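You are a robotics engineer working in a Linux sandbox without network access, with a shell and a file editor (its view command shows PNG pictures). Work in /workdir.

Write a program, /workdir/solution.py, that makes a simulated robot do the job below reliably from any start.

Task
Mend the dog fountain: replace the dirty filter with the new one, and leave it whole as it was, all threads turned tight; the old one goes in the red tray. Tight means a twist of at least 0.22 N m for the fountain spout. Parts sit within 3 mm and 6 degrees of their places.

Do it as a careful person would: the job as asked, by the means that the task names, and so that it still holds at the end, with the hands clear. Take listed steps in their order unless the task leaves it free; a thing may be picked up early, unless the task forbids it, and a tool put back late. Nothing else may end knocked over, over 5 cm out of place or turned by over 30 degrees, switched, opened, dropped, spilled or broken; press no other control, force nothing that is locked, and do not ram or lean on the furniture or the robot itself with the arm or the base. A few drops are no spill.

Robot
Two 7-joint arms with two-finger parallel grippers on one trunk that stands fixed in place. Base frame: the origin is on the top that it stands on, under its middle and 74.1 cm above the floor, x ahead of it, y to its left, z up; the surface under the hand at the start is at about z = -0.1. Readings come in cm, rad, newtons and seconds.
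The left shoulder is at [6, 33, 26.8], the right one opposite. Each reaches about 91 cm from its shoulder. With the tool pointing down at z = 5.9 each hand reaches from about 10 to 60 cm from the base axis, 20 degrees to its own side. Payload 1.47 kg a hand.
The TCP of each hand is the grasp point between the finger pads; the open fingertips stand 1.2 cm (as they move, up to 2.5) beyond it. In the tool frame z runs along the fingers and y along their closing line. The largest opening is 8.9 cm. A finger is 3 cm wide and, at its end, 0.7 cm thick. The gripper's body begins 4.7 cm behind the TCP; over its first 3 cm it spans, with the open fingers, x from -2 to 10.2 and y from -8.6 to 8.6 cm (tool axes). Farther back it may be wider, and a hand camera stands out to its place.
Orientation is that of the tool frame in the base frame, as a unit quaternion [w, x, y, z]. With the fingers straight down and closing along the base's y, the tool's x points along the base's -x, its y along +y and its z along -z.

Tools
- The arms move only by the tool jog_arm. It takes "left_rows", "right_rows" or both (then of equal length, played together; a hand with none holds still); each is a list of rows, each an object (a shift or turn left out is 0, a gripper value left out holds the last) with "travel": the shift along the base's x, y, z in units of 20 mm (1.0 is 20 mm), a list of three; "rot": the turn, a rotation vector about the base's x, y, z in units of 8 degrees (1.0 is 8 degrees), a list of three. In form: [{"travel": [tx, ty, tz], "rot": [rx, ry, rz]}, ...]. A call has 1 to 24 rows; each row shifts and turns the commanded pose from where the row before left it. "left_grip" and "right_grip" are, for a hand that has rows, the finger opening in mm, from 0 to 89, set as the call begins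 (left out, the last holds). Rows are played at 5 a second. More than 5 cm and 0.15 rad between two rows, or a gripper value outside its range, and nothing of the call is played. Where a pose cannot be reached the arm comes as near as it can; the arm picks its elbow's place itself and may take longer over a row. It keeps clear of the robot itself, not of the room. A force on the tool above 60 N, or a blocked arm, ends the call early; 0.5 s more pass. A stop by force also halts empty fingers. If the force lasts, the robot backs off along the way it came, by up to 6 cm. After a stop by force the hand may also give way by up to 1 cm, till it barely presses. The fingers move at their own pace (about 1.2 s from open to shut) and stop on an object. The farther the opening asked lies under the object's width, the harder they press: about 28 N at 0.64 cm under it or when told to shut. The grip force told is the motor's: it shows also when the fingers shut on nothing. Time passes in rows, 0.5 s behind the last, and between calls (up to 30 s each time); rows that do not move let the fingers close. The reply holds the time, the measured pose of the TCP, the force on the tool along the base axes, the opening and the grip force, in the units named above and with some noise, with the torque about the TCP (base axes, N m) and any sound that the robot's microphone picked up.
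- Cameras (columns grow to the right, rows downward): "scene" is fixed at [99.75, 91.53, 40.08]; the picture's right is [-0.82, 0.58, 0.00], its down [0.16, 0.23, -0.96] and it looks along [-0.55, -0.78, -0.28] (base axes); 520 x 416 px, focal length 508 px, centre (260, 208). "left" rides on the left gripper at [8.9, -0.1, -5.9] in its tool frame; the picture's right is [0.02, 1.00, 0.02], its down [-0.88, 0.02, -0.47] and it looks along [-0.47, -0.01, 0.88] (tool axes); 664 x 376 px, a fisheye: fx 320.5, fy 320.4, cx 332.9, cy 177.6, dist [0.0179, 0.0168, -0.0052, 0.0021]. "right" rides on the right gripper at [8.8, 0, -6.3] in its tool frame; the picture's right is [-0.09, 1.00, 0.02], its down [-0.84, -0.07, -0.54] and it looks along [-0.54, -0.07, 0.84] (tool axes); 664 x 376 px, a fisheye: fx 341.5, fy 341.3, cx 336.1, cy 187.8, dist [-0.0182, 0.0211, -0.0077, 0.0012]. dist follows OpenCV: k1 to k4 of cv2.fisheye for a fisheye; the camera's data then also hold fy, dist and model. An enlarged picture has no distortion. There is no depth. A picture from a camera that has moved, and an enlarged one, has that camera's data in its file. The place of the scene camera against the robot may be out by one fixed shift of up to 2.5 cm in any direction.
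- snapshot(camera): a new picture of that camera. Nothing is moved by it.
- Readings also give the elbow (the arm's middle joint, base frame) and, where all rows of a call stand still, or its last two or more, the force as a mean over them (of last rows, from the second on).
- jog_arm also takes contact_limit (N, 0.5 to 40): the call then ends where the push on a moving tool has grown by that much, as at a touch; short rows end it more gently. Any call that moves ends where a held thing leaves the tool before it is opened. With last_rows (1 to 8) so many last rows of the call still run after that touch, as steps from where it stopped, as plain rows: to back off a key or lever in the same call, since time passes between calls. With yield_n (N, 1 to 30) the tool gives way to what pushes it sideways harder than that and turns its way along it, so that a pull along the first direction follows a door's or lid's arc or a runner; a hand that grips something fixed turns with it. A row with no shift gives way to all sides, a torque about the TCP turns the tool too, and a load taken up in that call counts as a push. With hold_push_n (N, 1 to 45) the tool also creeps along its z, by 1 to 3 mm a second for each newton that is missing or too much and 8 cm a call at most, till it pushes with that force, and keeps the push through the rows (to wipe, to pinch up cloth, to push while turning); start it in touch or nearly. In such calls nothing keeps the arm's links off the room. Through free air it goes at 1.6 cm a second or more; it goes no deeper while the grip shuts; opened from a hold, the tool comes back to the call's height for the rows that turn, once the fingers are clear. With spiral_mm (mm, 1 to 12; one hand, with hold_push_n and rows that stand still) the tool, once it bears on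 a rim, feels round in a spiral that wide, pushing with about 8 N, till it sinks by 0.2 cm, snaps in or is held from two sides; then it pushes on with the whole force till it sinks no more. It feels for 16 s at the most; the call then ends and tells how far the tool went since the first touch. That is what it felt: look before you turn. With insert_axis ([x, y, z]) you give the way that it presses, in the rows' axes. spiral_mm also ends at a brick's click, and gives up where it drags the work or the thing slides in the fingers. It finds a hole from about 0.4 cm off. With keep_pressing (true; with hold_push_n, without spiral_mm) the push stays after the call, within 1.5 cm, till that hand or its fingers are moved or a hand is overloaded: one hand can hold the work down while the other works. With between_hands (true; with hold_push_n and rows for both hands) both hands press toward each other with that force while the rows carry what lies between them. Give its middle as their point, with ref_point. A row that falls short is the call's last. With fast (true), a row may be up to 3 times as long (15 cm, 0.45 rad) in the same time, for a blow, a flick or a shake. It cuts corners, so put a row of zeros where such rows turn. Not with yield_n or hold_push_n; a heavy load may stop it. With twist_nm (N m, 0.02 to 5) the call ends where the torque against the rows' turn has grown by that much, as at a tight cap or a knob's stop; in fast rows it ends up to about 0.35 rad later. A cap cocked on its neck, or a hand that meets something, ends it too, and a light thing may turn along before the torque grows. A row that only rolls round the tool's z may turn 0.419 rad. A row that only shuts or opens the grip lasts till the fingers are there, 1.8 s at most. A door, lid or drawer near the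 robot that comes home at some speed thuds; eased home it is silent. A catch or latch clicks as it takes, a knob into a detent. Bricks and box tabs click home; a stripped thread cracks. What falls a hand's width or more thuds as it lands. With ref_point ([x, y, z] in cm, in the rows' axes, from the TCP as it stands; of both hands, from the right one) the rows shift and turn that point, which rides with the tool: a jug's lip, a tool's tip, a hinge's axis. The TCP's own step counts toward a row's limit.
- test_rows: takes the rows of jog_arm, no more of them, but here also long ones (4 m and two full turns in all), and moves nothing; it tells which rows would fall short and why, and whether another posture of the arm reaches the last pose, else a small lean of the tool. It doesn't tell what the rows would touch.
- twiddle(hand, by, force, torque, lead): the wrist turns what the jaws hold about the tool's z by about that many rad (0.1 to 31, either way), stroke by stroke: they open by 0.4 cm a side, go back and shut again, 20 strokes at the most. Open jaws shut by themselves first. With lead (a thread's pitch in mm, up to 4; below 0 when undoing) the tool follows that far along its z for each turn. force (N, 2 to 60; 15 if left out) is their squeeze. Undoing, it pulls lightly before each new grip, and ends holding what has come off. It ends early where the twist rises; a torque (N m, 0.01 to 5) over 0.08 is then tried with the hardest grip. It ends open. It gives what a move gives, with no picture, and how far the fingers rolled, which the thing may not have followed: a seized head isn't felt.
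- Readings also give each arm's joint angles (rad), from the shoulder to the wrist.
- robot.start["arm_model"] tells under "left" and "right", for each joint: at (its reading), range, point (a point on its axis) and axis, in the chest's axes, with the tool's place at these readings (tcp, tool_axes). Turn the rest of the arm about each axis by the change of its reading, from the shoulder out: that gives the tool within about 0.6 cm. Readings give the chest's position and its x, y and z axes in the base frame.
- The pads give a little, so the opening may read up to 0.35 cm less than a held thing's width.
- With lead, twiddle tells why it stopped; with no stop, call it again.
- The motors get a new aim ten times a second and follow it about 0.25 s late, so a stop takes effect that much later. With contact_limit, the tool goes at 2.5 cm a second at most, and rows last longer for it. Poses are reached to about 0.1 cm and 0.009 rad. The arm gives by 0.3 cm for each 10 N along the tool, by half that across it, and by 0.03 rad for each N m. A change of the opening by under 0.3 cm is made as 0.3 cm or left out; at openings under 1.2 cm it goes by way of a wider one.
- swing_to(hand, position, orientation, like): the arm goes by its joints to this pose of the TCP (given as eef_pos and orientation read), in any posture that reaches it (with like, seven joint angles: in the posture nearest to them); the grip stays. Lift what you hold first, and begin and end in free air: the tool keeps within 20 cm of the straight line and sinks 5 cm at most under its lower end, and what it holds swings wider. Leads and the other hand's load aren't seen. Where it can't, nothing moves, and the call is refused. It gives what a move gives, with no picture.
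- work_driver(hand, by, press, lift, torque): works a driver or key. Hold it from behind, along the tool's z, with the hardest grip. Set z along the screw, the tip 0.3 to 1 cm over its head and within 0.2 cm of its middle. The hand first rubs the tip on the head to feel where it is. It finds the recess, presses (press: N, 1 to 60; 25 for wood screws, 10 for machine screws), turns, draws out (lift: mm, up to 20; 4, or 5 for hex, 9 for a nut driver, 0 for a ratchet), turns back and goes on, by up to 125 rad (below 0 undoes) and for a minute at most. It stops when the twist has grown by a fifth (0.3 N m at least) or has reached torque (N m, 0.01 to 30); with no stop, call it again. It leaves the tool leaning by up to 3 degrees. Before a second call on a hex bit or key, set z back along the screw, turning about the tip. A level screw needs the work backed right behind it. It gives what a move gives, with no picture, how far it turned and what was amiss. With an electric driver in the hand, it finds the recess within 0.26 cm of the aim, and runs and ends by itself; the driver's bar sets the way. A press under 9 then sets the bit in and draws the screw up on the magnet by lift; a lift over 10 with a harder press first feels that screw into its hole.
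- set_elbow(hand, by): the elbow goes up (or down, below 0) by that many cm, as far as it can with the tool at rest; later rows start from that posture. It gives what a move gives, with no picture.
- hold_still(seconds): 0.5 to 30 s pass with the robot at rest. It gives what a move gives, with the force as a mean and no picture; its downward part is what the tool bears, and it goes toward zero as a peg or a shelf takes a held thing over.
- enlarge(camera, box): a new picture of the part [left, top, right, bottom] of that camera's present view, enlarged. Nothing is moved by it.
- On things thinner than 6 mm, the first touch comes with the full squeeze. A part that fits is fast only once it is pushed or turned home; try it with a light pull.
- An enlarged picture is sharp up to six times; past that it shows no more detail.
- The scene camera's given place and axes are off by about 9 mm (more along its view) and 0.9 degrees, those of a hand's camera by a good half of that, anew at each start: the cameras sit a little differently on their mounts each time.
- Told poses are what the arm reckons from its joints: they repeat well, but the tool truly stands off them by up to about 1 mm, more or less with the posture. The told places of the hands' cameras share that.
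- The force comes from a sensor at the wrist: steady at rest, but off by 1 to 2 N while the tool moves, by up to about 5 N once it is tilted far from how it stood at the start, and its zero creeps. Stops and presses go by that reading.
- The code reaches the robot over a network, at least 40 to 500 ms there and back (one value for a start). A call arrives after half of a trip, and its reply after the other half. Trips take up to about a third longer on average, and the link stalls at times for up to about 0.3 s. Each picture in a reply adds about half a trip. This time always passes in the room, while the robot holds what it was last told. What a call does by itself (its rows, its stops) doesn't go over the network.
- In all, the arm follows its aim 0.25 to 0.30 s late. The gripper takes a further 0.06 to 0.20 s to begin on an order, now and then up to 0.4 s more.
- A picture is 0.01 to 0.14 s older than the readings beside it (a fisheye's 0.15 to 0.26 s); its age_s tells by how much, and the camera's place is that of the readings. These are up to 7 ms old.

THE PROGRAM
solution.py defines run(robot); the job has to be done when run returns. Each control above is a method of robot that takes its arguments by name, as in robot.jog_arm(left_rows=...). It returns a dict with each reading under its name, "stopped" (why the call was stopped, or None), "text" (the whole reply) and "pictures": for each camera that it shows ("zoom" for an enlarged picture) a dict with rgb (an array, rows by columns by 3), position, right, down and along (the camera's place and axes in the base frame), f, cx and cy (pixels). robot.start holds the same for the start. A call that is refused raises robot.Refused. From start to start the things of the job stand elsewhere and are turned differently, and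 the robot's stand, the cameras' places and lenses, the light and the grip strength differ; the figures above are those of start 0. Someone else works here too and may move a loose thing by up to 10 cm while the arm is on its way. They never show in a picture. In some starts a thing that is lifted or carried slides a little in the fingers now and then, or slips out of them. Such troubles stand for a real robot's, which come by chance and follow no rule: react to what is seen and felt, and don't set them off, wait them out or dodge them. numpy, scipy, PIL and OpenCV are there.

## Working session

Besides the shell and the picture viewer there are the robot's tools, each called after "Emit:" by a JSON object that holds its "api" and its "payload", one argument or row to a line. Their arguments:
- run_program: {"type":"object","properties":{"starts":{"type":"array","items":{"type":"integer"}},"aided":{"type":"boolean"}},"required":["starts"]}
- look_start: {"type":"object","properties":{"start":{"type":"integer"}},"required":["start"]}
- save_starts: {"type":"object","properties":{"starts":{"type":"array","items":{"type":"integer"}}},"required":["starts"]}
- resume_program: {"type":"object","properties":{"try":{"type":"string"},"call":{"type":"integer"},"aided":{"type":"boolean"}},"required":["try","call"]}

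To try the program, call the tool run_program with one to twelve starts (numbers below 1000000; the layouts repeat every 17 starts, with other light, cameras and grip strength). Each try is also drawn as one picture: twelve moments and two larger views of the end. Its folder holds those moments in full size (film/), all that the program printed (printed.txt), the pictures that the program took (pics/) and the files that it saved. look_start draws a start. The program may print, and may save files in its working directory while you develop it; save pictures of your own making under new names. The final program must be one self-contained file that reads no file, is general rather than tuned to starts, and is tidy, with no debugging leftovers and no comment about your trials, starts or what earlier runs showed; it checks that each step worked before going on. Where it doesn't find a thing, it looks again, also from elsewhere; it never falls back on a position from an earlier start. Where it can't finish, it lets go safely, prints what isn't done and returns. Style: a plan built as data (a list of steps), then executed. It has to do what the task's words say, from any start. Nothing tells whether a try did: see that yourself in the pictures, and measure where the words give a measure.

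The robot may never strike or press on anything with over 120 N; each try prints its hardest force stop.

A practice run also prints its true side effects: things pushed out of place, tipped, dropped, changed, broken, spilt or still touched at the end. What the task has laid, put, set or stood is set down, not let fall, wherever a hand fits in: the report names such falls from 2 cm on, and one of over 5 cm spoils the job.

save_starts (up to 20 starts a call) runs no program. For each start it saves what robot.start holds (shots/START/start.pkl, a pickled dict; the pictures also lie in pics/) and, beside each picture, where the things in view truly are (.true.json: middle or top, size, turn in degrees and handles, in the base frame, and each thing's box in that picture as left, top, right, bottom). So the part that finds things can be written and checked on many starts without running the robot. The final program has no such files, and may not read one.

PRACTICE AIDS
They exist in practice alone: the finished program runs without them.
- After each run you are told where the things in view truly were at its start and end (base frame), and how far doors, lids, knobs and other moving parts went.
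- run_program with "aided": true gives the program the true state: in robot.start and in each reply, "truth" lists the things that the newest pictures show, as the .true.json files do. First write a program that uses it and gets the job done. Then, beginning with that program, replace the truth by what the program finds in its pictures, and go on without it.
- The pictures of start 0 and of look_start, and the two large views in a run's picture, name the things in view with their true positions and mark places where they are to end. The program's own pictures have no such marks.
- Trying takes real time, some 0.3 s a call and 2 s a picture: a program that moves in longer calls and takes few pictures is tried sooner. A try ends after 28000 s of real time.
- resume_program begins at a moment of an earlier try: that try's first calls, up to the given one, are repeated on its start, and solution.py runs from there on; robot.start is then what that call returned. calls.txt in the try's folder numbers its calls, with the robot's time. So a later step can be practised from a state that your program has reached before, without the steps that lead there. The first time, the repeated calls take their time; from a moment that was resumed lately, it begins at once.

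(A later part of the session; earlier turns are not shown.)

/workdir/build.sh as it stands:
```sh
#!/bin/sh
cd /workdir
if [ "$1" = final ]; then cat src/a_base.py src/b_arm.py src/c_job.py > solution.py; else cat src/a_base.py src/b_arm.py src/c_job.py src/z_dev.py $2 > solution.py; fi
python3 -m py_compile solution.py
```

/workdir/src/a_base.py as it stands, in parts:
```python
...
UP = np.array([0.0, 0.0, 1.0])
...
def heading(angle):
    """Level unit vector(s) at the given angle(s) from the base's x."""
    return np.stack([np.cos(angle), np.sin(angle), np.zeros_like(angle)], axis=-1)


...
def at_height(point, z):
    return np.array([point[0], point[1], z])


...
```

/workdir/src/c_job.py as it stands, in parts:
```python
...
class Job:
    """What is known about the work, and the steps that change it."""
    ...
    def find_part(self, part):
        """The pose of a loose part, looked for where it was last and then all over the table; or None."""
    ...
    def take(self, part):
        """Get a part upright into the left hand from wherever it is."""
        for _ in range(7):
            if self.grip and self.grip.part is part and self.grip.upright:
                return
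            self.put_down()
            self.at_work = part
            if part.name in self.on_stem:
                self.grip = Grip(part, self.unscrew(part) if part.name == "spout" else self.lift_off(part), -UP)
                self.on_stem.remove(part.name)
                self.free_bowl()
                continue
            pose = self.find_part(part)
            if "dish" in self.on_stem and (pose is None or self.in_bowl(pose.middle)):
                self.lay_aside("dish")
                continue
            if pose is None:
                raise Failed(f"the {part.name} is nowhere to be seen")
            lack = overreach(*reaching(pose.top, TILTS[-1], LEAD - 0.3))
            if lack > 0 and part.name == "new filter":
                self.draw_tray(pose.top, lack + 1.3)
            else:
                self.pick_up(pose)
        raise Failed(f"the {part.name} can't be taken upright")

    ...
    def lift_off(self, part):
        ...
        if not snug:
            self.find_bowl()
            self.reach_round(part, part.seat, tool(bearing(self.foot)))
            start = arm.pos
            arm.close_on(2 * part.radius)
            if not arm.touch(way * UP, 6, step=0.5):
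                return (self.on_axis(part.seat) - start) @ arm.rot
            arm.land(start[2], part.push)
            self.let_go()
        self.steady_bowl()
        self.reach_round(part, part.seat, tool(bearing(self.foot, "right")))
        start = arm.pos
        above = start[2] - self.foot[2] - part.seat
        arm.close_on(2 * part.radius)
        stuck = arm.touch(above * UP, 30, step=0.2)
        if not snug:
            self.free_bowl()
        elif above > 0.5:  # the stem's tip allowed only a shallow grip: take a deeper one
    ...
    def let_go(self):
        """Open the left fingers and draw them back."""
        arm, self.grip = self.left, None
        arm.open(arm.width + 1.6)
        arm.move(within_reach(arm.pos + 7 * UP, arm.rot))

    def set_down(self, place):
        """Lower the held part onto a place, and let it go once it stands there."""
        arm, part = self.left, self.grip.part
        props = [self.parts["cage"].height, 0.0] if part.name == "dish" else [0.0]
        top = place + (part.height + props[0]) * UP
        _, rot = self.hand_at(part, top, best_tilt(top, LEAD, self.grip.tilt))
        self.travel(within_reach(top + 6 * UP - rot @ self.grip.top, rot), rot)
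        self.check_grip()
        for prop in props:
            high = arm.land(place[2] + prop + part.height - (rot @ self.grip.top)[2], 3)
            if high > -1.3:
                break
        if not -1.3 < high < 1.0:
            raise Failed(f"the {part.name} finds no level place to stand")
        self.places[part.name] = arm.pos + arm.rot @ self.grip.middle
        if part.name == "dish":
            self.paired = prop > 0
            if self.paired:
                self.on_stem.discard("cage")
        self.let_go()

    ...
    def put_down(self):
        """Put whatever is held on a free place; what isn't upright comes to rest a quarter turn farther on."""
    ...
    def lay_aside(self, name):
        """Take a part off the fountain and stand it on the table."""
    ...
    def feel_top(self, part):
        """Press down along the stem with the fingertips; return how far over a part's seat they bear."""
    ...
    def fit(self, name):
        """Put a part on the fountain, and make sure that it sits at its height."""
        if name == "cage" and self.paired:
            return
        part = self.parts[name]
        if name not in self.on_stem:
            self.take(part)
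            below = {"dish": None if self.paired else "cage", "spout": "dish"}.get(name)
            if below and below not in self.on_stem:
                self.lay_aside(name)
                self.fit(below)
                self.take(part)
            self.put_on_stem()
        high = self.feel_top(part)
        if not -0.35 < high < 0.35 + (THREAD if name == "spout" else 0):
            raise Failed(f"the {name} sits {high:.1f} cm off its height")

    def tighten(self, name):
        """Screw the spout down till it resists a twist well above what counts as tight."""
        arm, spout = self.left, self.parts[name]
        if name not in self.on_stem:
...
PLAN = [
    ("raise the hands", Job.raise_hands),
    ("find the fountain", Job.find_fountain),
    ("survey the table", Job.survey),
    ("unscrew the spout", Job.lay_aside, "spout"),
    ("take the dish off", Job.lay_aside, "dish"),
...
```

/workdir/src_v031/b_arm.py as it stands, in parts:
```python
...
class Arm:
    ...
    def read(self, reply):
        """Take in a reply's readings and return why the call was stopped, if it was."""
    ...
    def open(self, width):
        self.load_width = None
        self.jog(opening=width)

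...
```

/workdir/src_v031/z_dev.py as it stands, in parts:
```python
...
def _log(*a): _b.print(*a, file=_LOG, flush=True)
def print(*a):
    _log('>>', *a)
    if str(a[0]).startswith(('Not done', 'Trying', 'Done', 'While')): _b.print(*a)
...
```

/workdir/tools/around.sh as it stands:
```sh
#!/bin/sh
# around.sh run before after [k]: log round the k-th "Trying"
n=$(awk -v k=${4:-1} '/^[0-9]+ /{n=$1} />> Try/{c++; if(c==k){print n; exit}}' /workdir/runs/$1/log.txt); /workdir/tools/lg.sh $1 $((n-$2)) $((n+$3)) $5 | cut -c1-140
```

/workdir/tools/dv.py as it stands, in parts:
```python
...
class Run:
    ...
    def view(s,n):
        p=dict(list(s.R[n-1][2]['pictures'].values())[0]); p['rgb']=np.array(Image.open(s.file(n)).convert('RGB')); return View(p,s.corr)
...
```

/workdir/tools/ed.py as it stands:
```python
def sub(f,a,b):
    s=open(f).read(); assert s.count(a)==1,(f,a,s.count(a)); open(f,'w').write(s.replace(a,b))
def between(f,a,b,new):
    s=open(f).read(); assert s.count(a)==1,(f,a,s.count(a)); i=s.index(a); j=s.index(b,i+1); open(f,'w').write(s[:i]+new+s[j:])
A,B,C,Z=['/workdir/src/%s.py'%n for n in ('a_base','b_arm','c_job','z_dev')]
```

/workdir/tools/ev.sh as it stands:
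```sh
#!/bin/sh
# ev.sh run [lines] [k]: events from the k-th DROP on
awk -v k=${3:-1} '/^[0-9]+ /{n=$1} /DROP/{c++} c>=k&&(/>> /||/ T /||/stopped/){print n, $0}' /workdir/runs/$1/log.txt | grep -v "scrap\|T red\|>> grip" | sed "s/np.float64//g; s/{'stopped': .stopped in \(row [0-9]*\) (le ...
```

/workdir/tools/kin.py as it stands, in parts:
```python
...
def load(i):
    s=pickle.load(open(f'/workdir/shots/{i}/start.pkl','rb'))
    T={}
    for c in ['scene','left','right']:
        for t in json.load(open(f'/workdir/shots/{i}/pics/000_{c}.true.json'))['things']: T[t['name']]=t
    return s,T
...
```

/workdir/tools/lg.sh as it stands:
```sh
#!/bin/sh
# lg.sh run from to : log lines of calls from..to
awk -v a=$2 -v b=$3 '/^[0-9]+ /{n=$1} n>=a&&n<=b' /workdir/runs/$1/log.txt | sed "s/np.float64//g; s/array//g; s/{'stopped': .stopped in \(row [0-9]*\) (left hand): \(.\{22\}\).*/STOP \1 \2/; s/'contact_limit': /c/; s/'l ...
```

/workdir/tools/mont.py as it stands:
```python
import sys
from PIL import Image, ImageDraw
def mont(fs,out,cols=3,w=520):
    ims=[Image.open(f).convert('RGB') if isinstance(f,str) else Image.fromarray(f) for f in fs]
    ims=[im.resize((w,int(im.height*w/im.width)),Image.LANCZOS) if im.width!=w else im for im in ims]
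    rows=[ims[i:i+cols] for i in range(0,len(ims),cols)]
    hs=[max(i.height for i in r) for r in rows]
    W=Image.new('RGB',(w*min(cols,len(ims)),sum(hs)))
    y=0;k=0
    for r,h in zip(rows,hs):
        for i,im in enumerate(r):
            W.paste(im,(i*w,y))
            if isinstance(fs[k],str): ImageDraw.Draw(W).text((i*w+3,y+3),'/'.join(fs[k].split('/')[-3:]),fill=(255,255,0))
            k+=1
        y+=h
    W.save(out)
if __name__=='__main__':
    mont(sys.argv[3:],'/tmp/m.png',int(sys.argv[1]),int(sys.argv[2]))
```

```bash
cd /workdir && tools/around.sh 032_start53 6 4 2 q; tools/around.sh 032_start53 3 3 3 q; echo; awk '/^[0-9]+ /{n=$1} /T filter cage|T drinking|== fit |== lay_aside|DROP/{print n,$0}' runs/032_start14/log.txt | sed 's/  */ /g' | cut -c1-80 | awk '{k=$3 $4; if(k!=p||1)print}' | sed -n '1,200p' | awk 'NR<4||/==|DROP/||($1>250)' | head -40
```

```text
150 298.4 jog l  [20.44 -2.95 2.57] F [0.2 0.1 0.3] w 4.64 q [ 1.2  0.2  0.   2.6  0.   0.4 -1.3] 
151 300.1 jog l {g0.0} [20.47 -2.9 2.58] F [0.3 0.0 0.2] w 3.01 q [ 1.2  0.1  0.   2.6  0.   0.4 -1.3] 
      T fountain spout [20.6 -2.9 1.3] 89 123.0 [-0.6 3.2]
152 301.6 jog l  [20.48 -2.9 6.58] F [0.2 0.1 0.1] w 3.01 q [ 1.2  0.   0.   2.5  0.   0.6 -1.3] 
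      T fountain spout [20.6 -2.9 5.3] 89 123.0 [3.4 7.2]
    == put_down
      == choose_lane spout
>> choose_lane [15.16 -5.12 -0.22]
153 303.8 jog l  [20.46 -2.9 21.0] F [0.3 0.2 -0.1] w 3.01 q [ 1.2 -0.3 -0.   2.4 -0.   1.  -1.3] 
      T fountain spout [20.6 -2.9 19.7] 89 123.0 [17.8 21.6]
154 306.7 jog l  [16.16 -4.47 20.85] F [0.5 0.1 0.3] w 3.01 q [ 1.1 -0.2  0.2  2.4  0.1  1.  -0.1] 
      T fountain spout [16.2 -4.4 19.6] 89 -170.0 [17.7 21.5]
155 310.2 jog l  [16.16 -4.39 20.99] F [-0.9 0.1 -0.8] w 3.01 q [ 1.6 -0.1 -0.9  2.5  1.1  1.4 -2.4] 
      T fountain spout [15.2 -5.1 20.5] 21 52.0 [18.5 22.5]
156 312.7 jog l {c5} [16.14 -4.44 16.19] F [-0.8 0.1 -0.6] w 0.0 q [ 1.6  0.1 -0.9  2.5  1.2  1.4 -2.6] STOP row 10 the held thing left th
      T fountain spout [16.2 -26.1 1.6] 159 -40.0 [-0.3 3.5]
>> Trying to unscrew the spout: the part slipped out of the fingers
== recover
157 314.2 jog l {g40.0} [16.15 -4.44 16.19] F [-0.8 0.1 -0.7] w 4.0 q [ 1.6  0.1 -0.9  2.5  1.2  1.4 -2.6] 
158 316.9 jog l {c8} [16.16 -4.44 20.87] F [-0.8 0.3 -0.8] w 4.0 q [ 1.6 -0.1 -0.8  2.5  1.1  1.4 -2.4] 
  == free_bowl
  == raise_hands
159 318.2 jog r  [37.01 -32.99 43.01] F [0.1 0.5 0.4] w 2.53 q [-0.  -0.7  0.   2.1  0.   1.5  1.6] 
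160 319.1 swi r  [37.01 -32.99 43.01] F [0.2 0.4 0.1] w 2.53 q [-0.  -0.7  0.   2.1  0.   1.5  1.6] 
173 enlarge {'camera': 'left'}
>> fit spout 95 guess [ 16.24 -23.34   5.93] sup 1.00 [ 16.18 -25.87   0.89] [ 0.01  0.03 -1.  ]
      == is_solid
174 362.1 jog l  [27.13 6.31 35.87] F [-0.6 0.0 0.1] w 4.0 q [ 1.1 -0.6 -0.4  2.3  0.4  1.4 -1.5] 
175 enlarge {'camera': 'left'}
>> fit spout 1 guess [ 16.18 -25.87   0.89] sup 1.00 [ 16.16 -25.76   1.08] [ 0.01  0.02 -1.  ]
    == pick_up
176 365.6 jog l  [17.4 -22.41 22.56] F [0.1 0.8 0.3] w 4.0 q [ 1.5  0.3 -0.2  1.6  0.1  1.2 -2.2] 
>> Trying to unscrew the spout: the left hand can't get to its place
== recover
177 366.9 jog l {g52.0} [17.46 -22.35 22.55] F [0.3 0.3 0.2] w 5.2 q [ 1.5  0.3 -0.2  1.6  0.1  1.2 -2.2] 
178 369.7 jog l {c8} [17.4 -22.43 22.62] F [0.2 0.1 0.0] w 5.2 q [ 0.4  1.2  1.7  1.6 -1.1  1.7 -1.4] 
  == free_bowl
  == raise_hands
179 371.0 jog r  [37.01 -32.99 43.01] F [0.2 0.3 0.3] w 2.53 q [-0.  -0.7  0.   2.1  0.   1.5  1.6] 

1 T filter cage [42.2, 23.9, 4.8] 0 173.0 [2.8, 6.7]
1 T drinking dish [42.2, 23.9, 7.9] 0 173.0 [6.7, 9.1]
33 == lay_aside spout
86 >> DROP ('spout', 0) [50.7 21.95 19.66]
94 == lay_aside spout
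142 == lay_aside dish
159 == lay_aside cage
196 == fit new filter
210 >> DROP ('new filter', 1) [69.9 26.45 19.74]
218 == fit new filter
333 == fit cage
333 == fit dish
345 T drinking dish [55.5, 40.6, 8.2] 0 -150.0 [6.9, 9.5]
346 T drinking dish [55.5, 40.5, 21.6] 0 -150.0 [20.4, 22.9]
347 T drinking dish [44.0, 25.2, 22.1] 0 176.0 [20.9, 23.3]
349 T drinking dish [42.0, 23.6, 18.2] 0 177.0 [16.9, 19.5]
351 T drinking dish [41.8, 23.6, 16.5] 0 177.0 [15.2, 17.8]
353 T drinking dish [41.9, 23.6, 12.9] 0 176.0 [11.7, 14.2]
354 T drinking dish [41.9, 23.6, 11.3] 0 176.0 [10.0, 12.6]
355 T drinking dish [41.9, 23.5, 8.3] 0 178.0 [7.1, 9.6]
356 T drinking dish [42.0, 23.5, 7.4] 0 178.0 [6.1, 8.6]
381 == fit dish
393 T drinking dish [41.9, 23.6, 11.4] 0 178.0 [10.1, 12.6]
394 T drinking dish [43.8, 25.3, 22.0] 0 173.0 [20.8, 23.3]
396 T drinking dish [42.6, 24.2, 18.1] 0 174.0 [16.8, 19.3]
398 T drinking dish [42.6, 24.2, 16.5] 0 173.0 [15.3, 17.8]
400 T drinking dish [42.5, 24.3, 13.1] 3 174.0 [11.5, 14.6]
401 T drinking dish [42.5, 24.3, 11.3] 2 174.0 [9.8, 12.8]
402 T drinking dish [42.5, 24.4, 8.4] 1 175.0 [7.0, 9.7]
403 T drinking dish [42.6, 24.3, 7.4] 0 175.0 [6.1, 8.6]
428 == fit dish
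440 T drinking dish [42.6, 24.4, 11.3] 0 175.0 [10.1, 12.5]
441 T drinking dish [44.3, 26.2, 22.0] 0 175.0 [20.8, 23.3]
443 T drinking dish [42.5, 24.4, 18.2] 0 175.0 [16.9, 19.4]
445 T drinking dish [42.4, 24.4, 16.6] 0 175.0 [15.4, 17.9]
447 T drinking dish [42.5, 24.4, 13.0] 0 175.0 [11.7, 14.3]
448 T drinking dish [42.5, 24.4, 11.2] 0 175.0 [10.0, 12.5]
449 T drinking dish [42.5, 24.4, 8.5] 0 175.0 [7.3, 9.8]
450 T drinking dish [42.5, 24.4, 7.4] 0 175.0 [6.1, 8.6]
475 == fit dish
```

```bash
cd /workdir && tools/lg.sh 032_start14 145 158 | grep -v "T fountain\|T new\|T dirty\|==\|foot" | cut -c1-110; tools/lg.sh 032_start14 338 346 | grep -v "T fountain\|T new\|T dirty\|==\|foot"| cut -c1-110; tools/lg.sh 032_start53 180 190 q | grep -v "==\| r " | cut -c1-140
```

```text
145 snapshot {'camera': 'left'}
146 318.2 jog l {g40.2} [42.34 23.77 14.6] F [0.1 0.3 0.4] w 4.04 
147 321.0 jog l {c4} [42.35 23.88 9.77] F [0.0 0.3 0.4] w 4.04 
148 322.4 jog l  [42.41 23.85 9.95] F [0.1 0.3 0.1] w 4.04 
149 324.6 jog l {g0.0} [42.4 23.85 9.92] F [0.0 0.4 0.2] w 2.59 
150 329.2 jog l {c6} [42.32 23.86 19.21] F [0.0 0.5 -1.6] w 2.59 
      T filter cage [42.2 23.9 14.0] 0 173.0 [12.0 16.0]
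      T drinking dish [42.2 23.9 17.2] 0 173.0 [16.0 18.4]
151 330.8 jog l  [42.33 23.87 23.55] F [0.0 0.3 -1.5] w 2.59 
      T filter cage [42.2 23.9 18.3] 0 173.0 [16.4 20.3]
      T drinking dish [42.2 23.9 21.5] 0 173.0 [20.3 22.8]
152 333.6 jog l  [55.56 40.31 23.39] F [0.1 0.2 -1.4] w 2.59 
      T filter cage [55.5 40.3 18.2] 0 -150.0 [16.2 20.2]
      T drinking dish [55.4 40.3 21.4] 0 -150.0 [20.2 22.7]
153 335.5 jog l  [55.59 40.39 12.17] F [0.0 0.5 -1.6] w 2.59 
      T filter cage [55.4 40.4 7.0] 0 -150.0 [5.0 9.0]
      T drinking dish [55.4 40.4 10.2] 0 -150.0 [8.9 11.4]
154 enlarge {'camera': 'left'}
>> fit dish 1 guess [55.55 40.35 10.26] sup 0.92 [55.6  40.44 10.32] [ 0.01 -0.    1.  ]
>> grip [0.03 0.01 0.62] 0.2
155 339.6 jog l {c3} [55.54 40.39 6.73] F [0.1 0.3 -1.4] w 2.59 
      T filter cage [55.4 40.4 1.6] 0 -150.0 [-0.4 3.5]
      T drinking dish [55.4 40.4 4.7] 0 -150.0 [3.5 6.0]
156 341.9 jog l {c3} [55.54 40.4 6.17] F [0.0 0.3 -1.3] w 2.59 STOP row 7 the force on the tool 
      T filter cage [55.4 40.4 1.0] 0 -150.0 [-1.0 3.0]
      T drinking dish [55.4 40.4 4.2] 0 -150.0 [3.0 5.4]
157 343.3 jog l {'hold_push_n': 3 'insert_axis': [0 0 -1]} [55.64 40.43 6.16] F [-1.6 0.0 3.9] w 2.59 
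158 345.5 jog l {g41.9} [55.64 40.43 6.16] F [0.0 0.3 0.2] w 4.15 
338 783.6 jog l  [55.53 40.45 19.79] F [-0.1 0.3 0.0] w 4.39 
339 785.3 jog l {g42.2} [55.53 40.51 12.9] F [-0.2 0.1 0.1] w 4.12 
340 enlarge {'camera': 'left'}
>> fit dish 2 guess [55.52 40.47  4.18] sup 0.80 [55.57 40.45  4.26] [ 0. -0.  1.]
341 787.4 jog l  [55.59 40.45 11.07] F [-0.1 0.4 -0.1] w 4.12 
342 790.4 jog l {c5} [55.6 40.36 5.97] F [-0.1 0.3 -0.1] w 4.12 
343 791.8 jog l  [55.53 40.45 5.99] F [0.0 0.2 -0.1] w 4.12 
344 793.6 jog l {g0.0} [55.57 40.48 6.02] F [-0.3 0.3 -0.1] w 2.56 
345 795.1 jog l  [55.56 40.54 10.07] F [-0.2 0.3 -1.6] w 2.56 
      T drinking dish [55.5 40.6 8.2] 0 -150.0 [6.9 9.5]
346 797.3 jog l  [55.54 40.54 23.46] F [0.0 0.4 -1.8] w 2.56 
      T drinking dish [55.5 40.5 21.6] 0 -150.0 [20.4 22.9]
181 374.2 jog l  [17.37 -22.38 38.03] F [0.3 0.3 -0.1] w 5.2 q [ 0.6  0.9  1.8  1.1 -1.   2.  -1.6] 
182 378.1 swi l  [46.67 22.61 37.95] F [0.3 0.0 0.2] w 5.2 q [ 0.2 -0.4  0.   2.   0.   1.3 -0. ] 
183 382.1 jog l  [42.6 -8.15 37.96] F [0.3 0.2 0.2] w 5.2 q [ 0.6  0.2  0.3  1.4 -0.   1.5 -0.5] 
184 385.6 jog l  [16.74 -32.76 29.05] F [0.2 0.2 0.1] w 5.2 q [ 1.2  0.7  0.4  0.9 -0.3  1.5  0.1] 
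>> Trying to unscrew the spout: the left hand can't get to its place
185 386.9 jog l {g64.0} [16.81 -32.74 29.07] F [0.9 0.3 0.0] w 6.37 q [ 1.2  0.7  0.4  0.9 -0.3  1.5  0.1] 
186 388.3 jog l {c8} [16.76 -32.76 29.11] F [2.4 0.0 0.4] w 6.37 q [ 1.   0.8  0.7  0.9 -0.5  1.5  0.2] 
189 392.3 jog l  [16.26 -29.88 37.96] F [0.2 0.0 0.1] w 6.4 q [ 1.1  0.7  0.7  0.7 -0.5  1.8  0.2] 
190 395.6 swi l  [46.71 22.43 37.97] F [0.5 0.0 0.4] w 6.4 q [ 0.3 -0.4 -0.   2.  -0.   1.3  0. ] 
```

```bash
cd /workdir && python3 - <<'E'
exec(open('tools/ed.py').read())
sub(C,'''        if part.name == "dish":
            self.on_stem.add("cage")
        self.let_go()
''','''        self.let_go()
''')
sub(C,'''                self.lay_aside(name)
                self.fit(below)''','''                self.put_down()
                self.fit(below)''')
sub(C,'''        high = self.feel_top(part)
        if not -0.35 <''','''        high = self.feel_top(part)
        if name == "dish" and high > -0.35:
            self.on_stem.add("cage")
        elif name == "dish" and self.paired:  # the cage has stayed behind
            self.paired = False
            self.places["cage"] = self.berths["dish"] + self.parts["cage"].height / 2 * UP
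        if not -0.35 <''')
E
for a in "38 5" "56 4"; do set -- $a; tools/around.sh 032_start$1 4 0 $2 | grep "fit\|T drink\|Try"; done; tools/ev.sh 032_start16 60 2 | grep -v "fit dirty.*NONE" | head -16; tools/ev.sh 032_start1 80 2 | grep -v "T dirty\|T filter c\|T drink\|T fountain sp" | head -32
```

```text
>> fit dish 9 guess [70.83 26.03  0.41] sup 0.86 [70.41 25.85 -0.62] [0.3  0.01 0.95]
      T drinking dish [70.3 31.3 0.4] 0 -175.0 [-0.9 1.8]
>> fit dish 2 guess [70.41 25.85 -0.62] sup 0.10 NONE
>> Trying to fit the dish: the dish is no longer where it was
>> fit dish 9 guess [32.63 30.43  1.35] sup 0.86 [33.04 30.23  1.39] [-0.01  0.    1.  ]
      T drinking dish [24.2 29.5 1.3] 0 -171.0 [0.0 2.7]
>> fit dish 2 guess [33.04 30.23  1.39] sup 0.21 NONE
>> Trying to fit the dish: the dish is no longer where it was
176 >> DROP ('dirty filter' 0) [38.45 22.33 21.92]
177 T dirty filter [40.7 22.3 2.3] 91 121.0 [-1.1 5.8]
178 >> Trying to put the dirty filter in the red tray: the part slipped out of the fingers
187 >> fit dirty filter 63 guess [39.71 21.91 6.07] sup 0.86 [39.14 23.39 -1.59] [ 0.84 0.54 -0.05]
197 >> fit dirty filter 63 guess [18.51 24.71 6.07] sup 0.59 [17.92 23.91 5.42] [-0.23 0.97 0.05]
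213 >> fit dirty filter 63 guess [39.91 21.01 6.07] sup 0.88 [40.57 22.04 2.6 ] [0.85 0.52 0.01]
215 >> fit dirty filter 1 guess [40.57 22.04 2.6 ] sup 0.80 [40.54 23.5 -2.29] [0.86 0.51 0.02]
221 >> fit dirty filter 63 guess [40.51 21.21 6.07] sup 0.60 [36.03 17.87 -3.07] [-0.79 -0.3 0.53]
224 >> Trying to put the dirty filter in the red tray: the dirty filter is nowhere to be seen
233 >> fit dirty filter 63 guess [39.61 21.91 6.07] sup 0.82 [39.09 23.42 -1.68] [-0.84 -0.54 0.05]
242 >> fit dirty filter 63 guess [17.21 23.81 6.07] sup 0.64 [16.74 23.72 4.4 ] [-0.25 0.97 0.06]
259 >> fit dirty filter 63 guess [40.01 20.91 6.07] sup 0.84 [40.79 23.17 0.21] [-0.83 -0.56 0.02]
261 >> fit dirty filter 1 guess [40.79 23.17 0.21] sup 0.74 [40.38 24.58 -7.14] [-0.85 -0.52 -0.05]
270 >> Trying to put the dirty filter in the red tray: the dirty filter is nowhere to be seen
279 >> fit dirty filter 63 guess [39.81 22.01 6.07] sup 0.86 [39.15 23.39 -1.62] [-0.84 -0.54 0.05]
289 >> fit dirty filter 63 guess [14.81 23.51 6.07] sup 0.64 [15.96 22.74 11.11] [-0.25 0.97 0.06]
215 >> DROP ('new filter' 1) [64.95 0.94 23.16]
216 T new filter [45.3 3.1 2.2] 90 -93.0 [-1.2 5.5]
217 T new filter [45.2 2.1 2.2] 90 -93.0 [-1.6 5.9]
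217 >> Trying to fit the new filter: the part slipped out of the fingers
226 >> fit new filter 63 guess [46.09 19.2 5.71] sup 0.61 [49.36 18.77 10.74] [0.61 0.79 0.05]
228 >> fit new filter 1 guess [49.36 18.77 10.74] sup 0.31 NONE
229 >> fit new filter 63 guess [47.39 -0.8 5.71] sup 0.57 [54.94 -1.47 13.18] [-0.69 0.65 0.32]
231 >> fit new filter 1 guess [54.94 -1.47 13.18] sup 0.63 [50.1 -4.29 10.97] [-0.7 0.64 0.31]
232 >> fit new filter 63 guess [63.09 20. 5.71] sup 0.43 NONE
233 >> fit new filter 63 guess [70.49 22.8 5.71] sup 0.41 NONE
236 >> fit new filter 63 guess [46.29 2.6 5.71] sup 0.95 [45.64 2.21 2.91] [ 1. -0.04 0. ]
238 >> fit new filter 1 guess [45.64 2.21 2.91] sup 0.91 [45.63 2.41 2.82] [ 1. -0.04 0. ]
240 T fountain bowl [44.7 26.5 6.4] 0 155.0 [-0.5 13.3]
241 >> fit new filter 2 guess [45.64 2.21 2.91] sup 0.90 [45.37 2.15 2.3 ] [ 1. -0.04 0. ]
246 T new filter [45.3 2.1 6.1] 90 -92.0 [2.4 9.8]
246 >> choose_lane [57.53 32.16 -0.44]
247 T new filter [45.3 2.1 21.6] 90 -92.0 [17.9 25.3]
248 T new filter [53.7 16.7 21.6] 90 -90.0 [17.9 25.3]
249 T new filter [56.9 33.2 21.6] 90 -91.0 [17.9 25.4]
250 T new filter [57.8 32.0 22.5] 22 -119.0 [19.3 25.7]
251 T new filter [57.8 32.0 10.7] 22 -119.0 [7.5 13.8]
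252 252 515.5 jog l {c5} [57.32 33.31 8.44] F [0.9 0.2 0.7] w 5.12 STOP
252 T new filter [57.8 32.0 7.7] 22 -119.0 [4.5 10.9]
253 253 516.6 jog l {c3} [57.28 33.32 8.44] F [0.4 0.1 0.9] w 5.12 STOP
255 T fountain bowl [44.3 26.4 6.4] 0 155.0 [-0.5 13.3]
255 T new filter [54.1 35.5 2.2] 90 -154.0 [-1.6 5.9]
260 >> fit new filter 63 guess [57.26 35.37 7.86] sup 0.90 [54.5 35.49 2.86] [ 0.45 -0.89 0. ]
262 >> fit new filter 1 guess [54.5 35.49 2.86] sup 0.75 [55.14 35.91 4.24] [ 0.42 -0.91 -0.04]
265 >> fit new filter 2 guess [54.5 35.49 2.86] sup 0.75 [54.1 35.43 2.31] [ 0.44 -0.9 0.01]
267 267 542.9 jog l {c5} [54.12 35.42 8.2] F [-0.3 0.2 0.6] w 6.76 STOP
267 T fountain bowl [44.5 26.5 6.4] 0 155.0 [-0.5 13.3]
267 >> Trying to fit the new filter: the fingers don't get round the new filter
```

```bash
cd /workdir && tools/ev.sh 032_start43 14 1; cat > /tmp/v.py <<'E'
exec(open('tools/dv.py').read())
r=Run('032_start43'); n0=[i+1 for i,c in enumerate(r.R) if c[0]=='snapshot']
k=int(re.findall(r'\n(\d+) [^\n]*\n(?:[^\d\n][^\n]*\n)*>> DROP',r.log)[0]); ns=[n for n in n0 if n>k][:2]
Image.fromarray(np.hstack([r.view(n).picture['rgb'] for n in ns])).save('/tmp/a.png'); print(ns)
E
python3 /tmp/v.py
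```

```text
112 >> DROP ('dish' 0) [46.05 16.16 27.98]
113 T drinking dish [42.1 17.9 7.0] 119 0.0 [-1.3 15.3]
114 >> Trying to take the dish off: the part slipped out of the fingers
123 >> fit dish 9 guess [38.88 19.65 6.16] sup 0.25 NONE
124 >> fit dish 9 guess [12.58 29.35 6.16] sup 0.37 NONE
127 >> fit dish 9 guess [44.08 16.35 6.16] sup 0.42 NONE
130 >> fit dish 9 guess [42.78 17.55 6.16] sup 0.46 NONE
131 >> fit dish 9 guess [38.28 20.25 6.16] sup 0.21 NONE
132 >> fit dish 9 guess [10.58 29.95 6.16] sup 0.29 NONE
138 >> fit dish 9 guess [43.08 17.55 6.16] sup 0.38 NONE
142 >> fit dish 9 guess [42.68 17.15 6.16] sup 0.35 NONE
143 >> fit dish 9 guess [38.48 18.95 6.16] sup 0.29 NONE
143 >> Trying to take the dish off: the dish is nowhere to be seen
152 >> fit dish 9 guess [38.78 19.65 6.16] sup 0.25 NONE
[122, 126]
```

View /tmp/a.png

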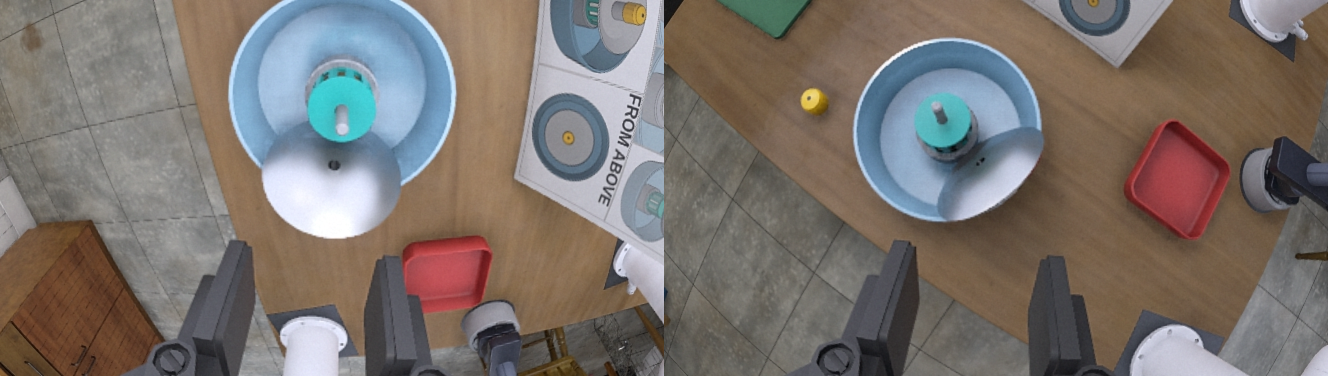

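```bash
cd /workdir && ls tools exp; cat tools/resume.py 2>/dev/null; grep -n "" runs/032_start14/calls.txt | sed -n '330,335p' | cut -c1-120; python3 -c "
import pickle
for s in pickle.load(open('runs/032_start14/states.pkl','rb'))[:16]: print(s[:3])"
```

```text
exp:
e1.py
e10.py
e11.py
e12.py
e13.py
e14.py
e15.py
e2.py
e3.py
e4.py
e5.py
e6.py
e7.py
e8.py
e9.py
fit.py
lib.py

tools:
around.sh
dv.py
ed.py
ev.sh
kin.py
lg.sh
mkdrop.py
mkset.py
mkzoom.py
mont.py
330:330 768.7 s jog_arm
331:331 770.0 s jog_arm
332:332 771.9 s jog_arm
333:333 773.7 s jog_arm
334:334 775.3 s jog_arm
335:335 778.9 s jog_arm
(0, 'raise_hands', [])
(4, 'find_fountain', [])
(23, 'survey', [])
(33, 'lay_aside', ['spout'])
(88, 'recover', [])
(94, 'lay_aside', ['spout'])
(142, 'lay_aside', ['dish'])
(159, 'lay_aside', ['cage'])
(159, 'discard', ['dirty filter'])
(196, 'fit', ['new filter'])
(212, 'recover', [])
(218, 'fit', ['new filter'])
(333, 'fit', ['cage'])
(333, 'fit', ['dish'])
(367, 'recover', [])
(381, 'fit', ['dish'])
```

```bash
cd /workdir && python3 - <<'E'
import pickle,zlib,base64
s=[s for s in pickle.load(open('runs/032_start14/states.pkl','rb')) if s[0]==333][0]
open('exp/resume.py','w').write('\nRESUME = (8, %r)\n'%base64.b64encode(zlib.compress(s[3])))
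E
./build.sh dev exp/resume.py
```

```text
(no output)
```

Emit:
{"api": "resume_program", "payload": {
  "try": "032_start14",
  "call": 333,
  "aided": true
}}

```text
start 14: the program ran to its end; ended at 1032 s after 131 calls; force stops 0; side effects: none; picture: runs/033_start14/film.png
truly, at the start (base frame, cm): fountain bowl middle [42.2, 23.9, 5.0], turned 173.0 degrees; new filter middle [73.8, 26.7, 1.1], turned 76.0 degrees; filter cage middle [42.2, 23.9, 4.8], turned 173.0 degrees; drinking dish middle [42.2, 23.9, 7.9], turned 173.0 degrees; fountain spout middle [42.2, 23.9, 10.6], turned -40.0 degrees; dirty filter middle [42.2, 23.9, 4.5], turned 173.0 degrees; fountain scrap top [10.6, 16.4, -0.6], turned -150.0 degrees; dog fountain leaflet middle [47.7, -1.8, 12.3], turned -171.0 degrees; yellow t-shirt middle [58.2, -23.1, 2.2], its own corners (two of the hem, then the upper outer ends) [[56.4, -15.4, -0.8], [58.5, -22.4, -0.8], [49.4, -29.7, -0.9], [64.8, -16.4, -0.9]], the middle of its top edge [57.4, -31.7, -0.5], 20% lying open
truly, at the end (base frame, cm): fountain bowl middle [42.0, 23.4, 5.0], turned 171.0 degrees; new filter middle [42.0, 23.4, 4.5], turned -63.0 degrees; filter cage middle [42.0, 23.4, 4.7], turned -179.0 degrees; drinking dish middle [42.1, 23.4, 7.9], turned 176.0 degrees; fountain spout middle [42.0, 23.4, 10.5], turned 43.0 degrees; dirty filter middle [10.5, 17.1, 1.1], turned 36.0 degrees; fountain scrap top [10.6, 16.4, -0.6], turned -150.0 degrees; dog fountain leaflet middle [47.7, -1.8, 12.3], turned -171.0 degrees
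Done: the new filter is in, the spout is tight and the old filter is in the red tray.
```

```bash
cd /workdir && tools/lg.sh 033_start14 12 28 | grep -v "T fountain\|T new\|T dirty\|==\|foot\|T red" | cut -c1-110; for f in runs/02[67]_*/log.txt runs/031_*/log.txt; do s=$(grep -m1 -o "scale [0-9.]*" $f); c=$(grep -c "== lift_off cage" $f); d=$(grep -c "== lift_off dirty" $f); [ $d -gt 0 ] && echo "$s $c"; done | sort | awk '{printf "%s:%s ",$2,$3}'
```

```text
12 793.5 jog l  [55.59 40.44 6.07] F [0.0 0.3 0.0] w 4.12 
13 795.3 jog l {g0.0} [55.58 40.43 6.04] F [0.0 -0.1 -0.1] w 2.56 
14 796.9 jog l  [55.61 40.47 10.04] F [-0.1 0.3 -1.8] w 2.56 
      T filter cage [55.5 40.5 5.0] 0 -150.0 [3.0 7.0]
      T drinking dish [55.5 40.5 8.2] 0 -150.0 [7.0 9.4]
15 799.1 jog l  [55.62 40.57 23.53] F [-0.1 0.3 -1.7] w 2.56 
      T filter cage [55.5 40.6 18.5] 0 -150.0 [16.5 20.4]
      T drinking dish [55.5 40.6 21.7] 0 -150.0 [20.4 22.9]
16 801.6 jog l  [43.83 25.24 23.93] F [0.1 0.4 -1.6] w 2.56 
      T filter cage [43.7 25.3 18.9] 0 176.0 [16.9 20.9]
      T drinking dish [43.7 25.3 22.1] 0 176.0 [20.8 23.3]
17 snapshot {'camera': 'left'}
18 803.7 jog l  [42.07 23.45 20.15] F [0.0 0.4 -1.8] w 2.56 
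      T filter cage [42.0 23.5 15.1] 0 176.0 [13.1 17.1]
      T drinking dish [42.0 23.5 18.3] 0 176.0 [17.0 19.5]
19 enlarge {'camera': 'left'}
>> fit dish 1 guess [42.07 23.52 18.35] sup 0.91 [42.23 23.42 18.49] [ 0.   -0.01  1.  ]
>> grip [0.17 0.02 0.43] 0.4
20 805.2 jog l  [41.87 23.57 18.35] F [-0.1 0.4 -1.4] w 2.56 
      T filter cage [41.8 23.6 13.3] 0 176.0 [11.3 15.3]
      T drinking dish [41.8 23.6 16.5] 0 176.0 [15.2 17.7]
21 806.6 jog l  [41.84 23.55 18.47] F [-0.2 0.4 -1.5] w 2.56 
22 812.2 jog l {c7} [41.88 23.51 14.86] F [-0.1 0.5 -1.6] w 2.56 
      T filter cage [41.8 23.6 9.8] 0 176.0 [7.8 11.8]
      T drinking dish [41.8 23.6 13.0] 0 176.0 [11.7 14.2]
23 815.4 jog l {c7} [41.94 23.54 13.05] F [0.2 0.4 -1.7] w 2.56 
      T filter cage [41.9 23.6 8.0] 0 177.0 [6.0 10.0]
      T drinking dish [41.9 23.6 11.2] 1 177.0 [9.9 12.4]
24 817.6 jog l {c4} [41.92 23.52 10.36] F [0.5 0.2 -1.6] w 2.56 
      T filter cage [41.9 23.5 5.3] 0 178.0 [3.3 7.3]
      T drinking dish [41.9 23.5 8.5] 0 178.0 [7.2 9.7]
25 819.9 jog l {c4} [42.0 23.48 9.79] F [0.0 0.5 -1.3] w 2.56 STOP row 8 the force on the tool 
      T filter cage [41.9 23.5 4.7] 0 178.0 [2.8 6.7]
      T drinking dish [41.9 23.5 7.9] 0 178.0 [6.7 9.2]
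26 821.3 jog l {'hold_push_n': 4 'insert_axis': [0 0 -1]} [42.02 23.47 9.78] F [0.7 0.4 2.7] w 2.56 
27 823.5 jog l {g41.6} [42.02 23.48 9.78] F [-0.1 0.4 0.0] w 4.2 
28 825.3 jog l  [41.92 23.52 16.53] F [0.0 0.5 0.0] w 4.2 
0.925:0 0.927:0 0.930:0 0.931:0 0.933:0 0.934:0 0.936:0 0.937:0 0.938:0 0.938:0 0.939:0 0.942:0 0.956:0 0.957:0 0.958:0 0.959:0 0.960:0 0.966:0 0.970:0 0.979:0 0.982:0 0.983:0 1.003:1 1.032:1 1.041:1 1.050:1 1.054:1 1.063:1 1.064:1 1.064:1 1.067:1 1.071:1 1.077:1 1.078:1 1.080:1 
```

```bash
cd /workdir && tools/lg.sh 032_start1 234 243 q | grep -v "T new\|T dirty\|==\|foot\|T red\|>> fit" | cut -c1-140; grep -h "T fountain bowl" -H runs/0{21,22,23,24,25,28,29,30,32}_*/log.txt 2>/dev/null | sed 's/runs.//; s/.log.txt: *T fountain bowl .//; s/,//g' | awk '{if($1==p){d=sqrt(($2-x)^2+($3-y)^2); if(d>2.5)print $1,d}; p=$1;x=$2;y=$3}' | head -3; python3 - <<'E'
import glob,re,numpy as np
for f in sorted(glob.glob('/workdir/runs/0[23]*/log.txt')):
    p=None;n=0
    for l in open(f):
        m=re.match(r'(\d+) ',l)
        if m: n=l[:90]
        m=re.match(r'\s+T fountain bowl \[(.*?)\]',l)
        if m:
            q=np.array(m[1].split(','),float)
            if p is not None and np.linalg.norm(q-p)>2.5: print(f[14:-8],p,q,n.strip())
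            p=q
E
```

```text
234 473.7 jog l  [60.9 10.32 36.08] F [0.2 0.2 -0.1] w 4.0 q [-0.1  0.2  0.3  1.6  0.5  1.1 -1.3] 
235 snapshot {'camera': 'left'}
236 enlarge {'camera': 'left'}
237 481.3 jog l  [64.72 19.63 36.02] F [0.1 0.1 -0.2] w 4.0 q [-0.2  0.3  0.3  1.5  0.5  1.3 -1.4] 
238 enlarge {'camera': 'left'}
239 485.1 jog l  [45.63 2.13 23.17] F [0.1 0.1 -0.2] w 4.0 q [ 0.2  0.1  0.5  1.9 -0.1  1.1  0.7] 
240 487.0 jog l {g68.47} [45.66 2.25 11.23] F [0.1 0.2 -0.2] w 6.79 q [ 0.2  0.3  0.4  2.1 -0.2  0.8  0.7] 
      T fountain bowl [44.7 26.5 6.4] 0 155.0 [-0.5 13.3]
241 enlarge {'camera': 'left'}
242 488.9 jog l  [45.38 2.18 8.64] F [0.0 0.3 -0.1] w 6.79 q [ 0.3  0.3  0.4  2.1 -0.2  0.7  0.8] 
243 491.8 jog l {c5} [45.31 2.14 3.48] F [0.0 0.2 -0.2] w 6.79 q [ 0.3  0.4  0.4  2.1 -0.3  0.6  0.8] 
029_start1 [43.  19.   6.4] [42.  24.5  6.4] 133 295.5 jog l {'left_grip': 56.23} [36.85, 23.95, 6.52] F [0.1, 0.5, 2.9] Mz 0.01 w 6.11
032_start1 [43.1 21.2  6.4] [44.7 26.5  6.4] 240 487.0 jog l {'left_grip': 68.47} [45.66, 2.25, 11.23] F [0.1, 0.2, -0.2] Mz 0.0 w 6.79
```

```bash
cd /workdir && cat > exp/e16.py <<'E'

_fb = Job.find_bowl; _S = {'n': 0}
def _fb2(self):
    _fb(self)
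    if 'rng' not in _S:
        _S['rng'] = rng = np.random.default_rng(int(abs(self.foot[0]) * 1000)); _S['at'] = set(rng.choice(24, 3, replace=False).tolist())
    if _S['n'] in _S['at']:
        who = [f.name for f in _tb.extract_stack() if f.name in vars(Job)]
        d = _S['rng'].uniform(2, 8) * heading(np.array(_S['rng'].uniform(0, 6.28)))
        self.foot = self.foot + d; _log('>> DROP foot', d); _b.print('OFF', who[-1], np.round(d[:2], 1))
    _S['n'] += 1
Job.find_bowl = _fb2
def _stack(self):
    if not self.paired:
        self.take(self.parts['dish']); p = self.find_part(self.parts['cage']).middle if 0 else self.places['cage']
        self.berths['dish'] = at_height(p, self.foot[2]); self.set_down(self.berths['dish']); del self.places['cage']; _b.print('STACKED', self.paired)
PLAN.insert(7, ('stack', _stack))
E
./build.sh dev exp/e16.py
```

```text
(no output)
```

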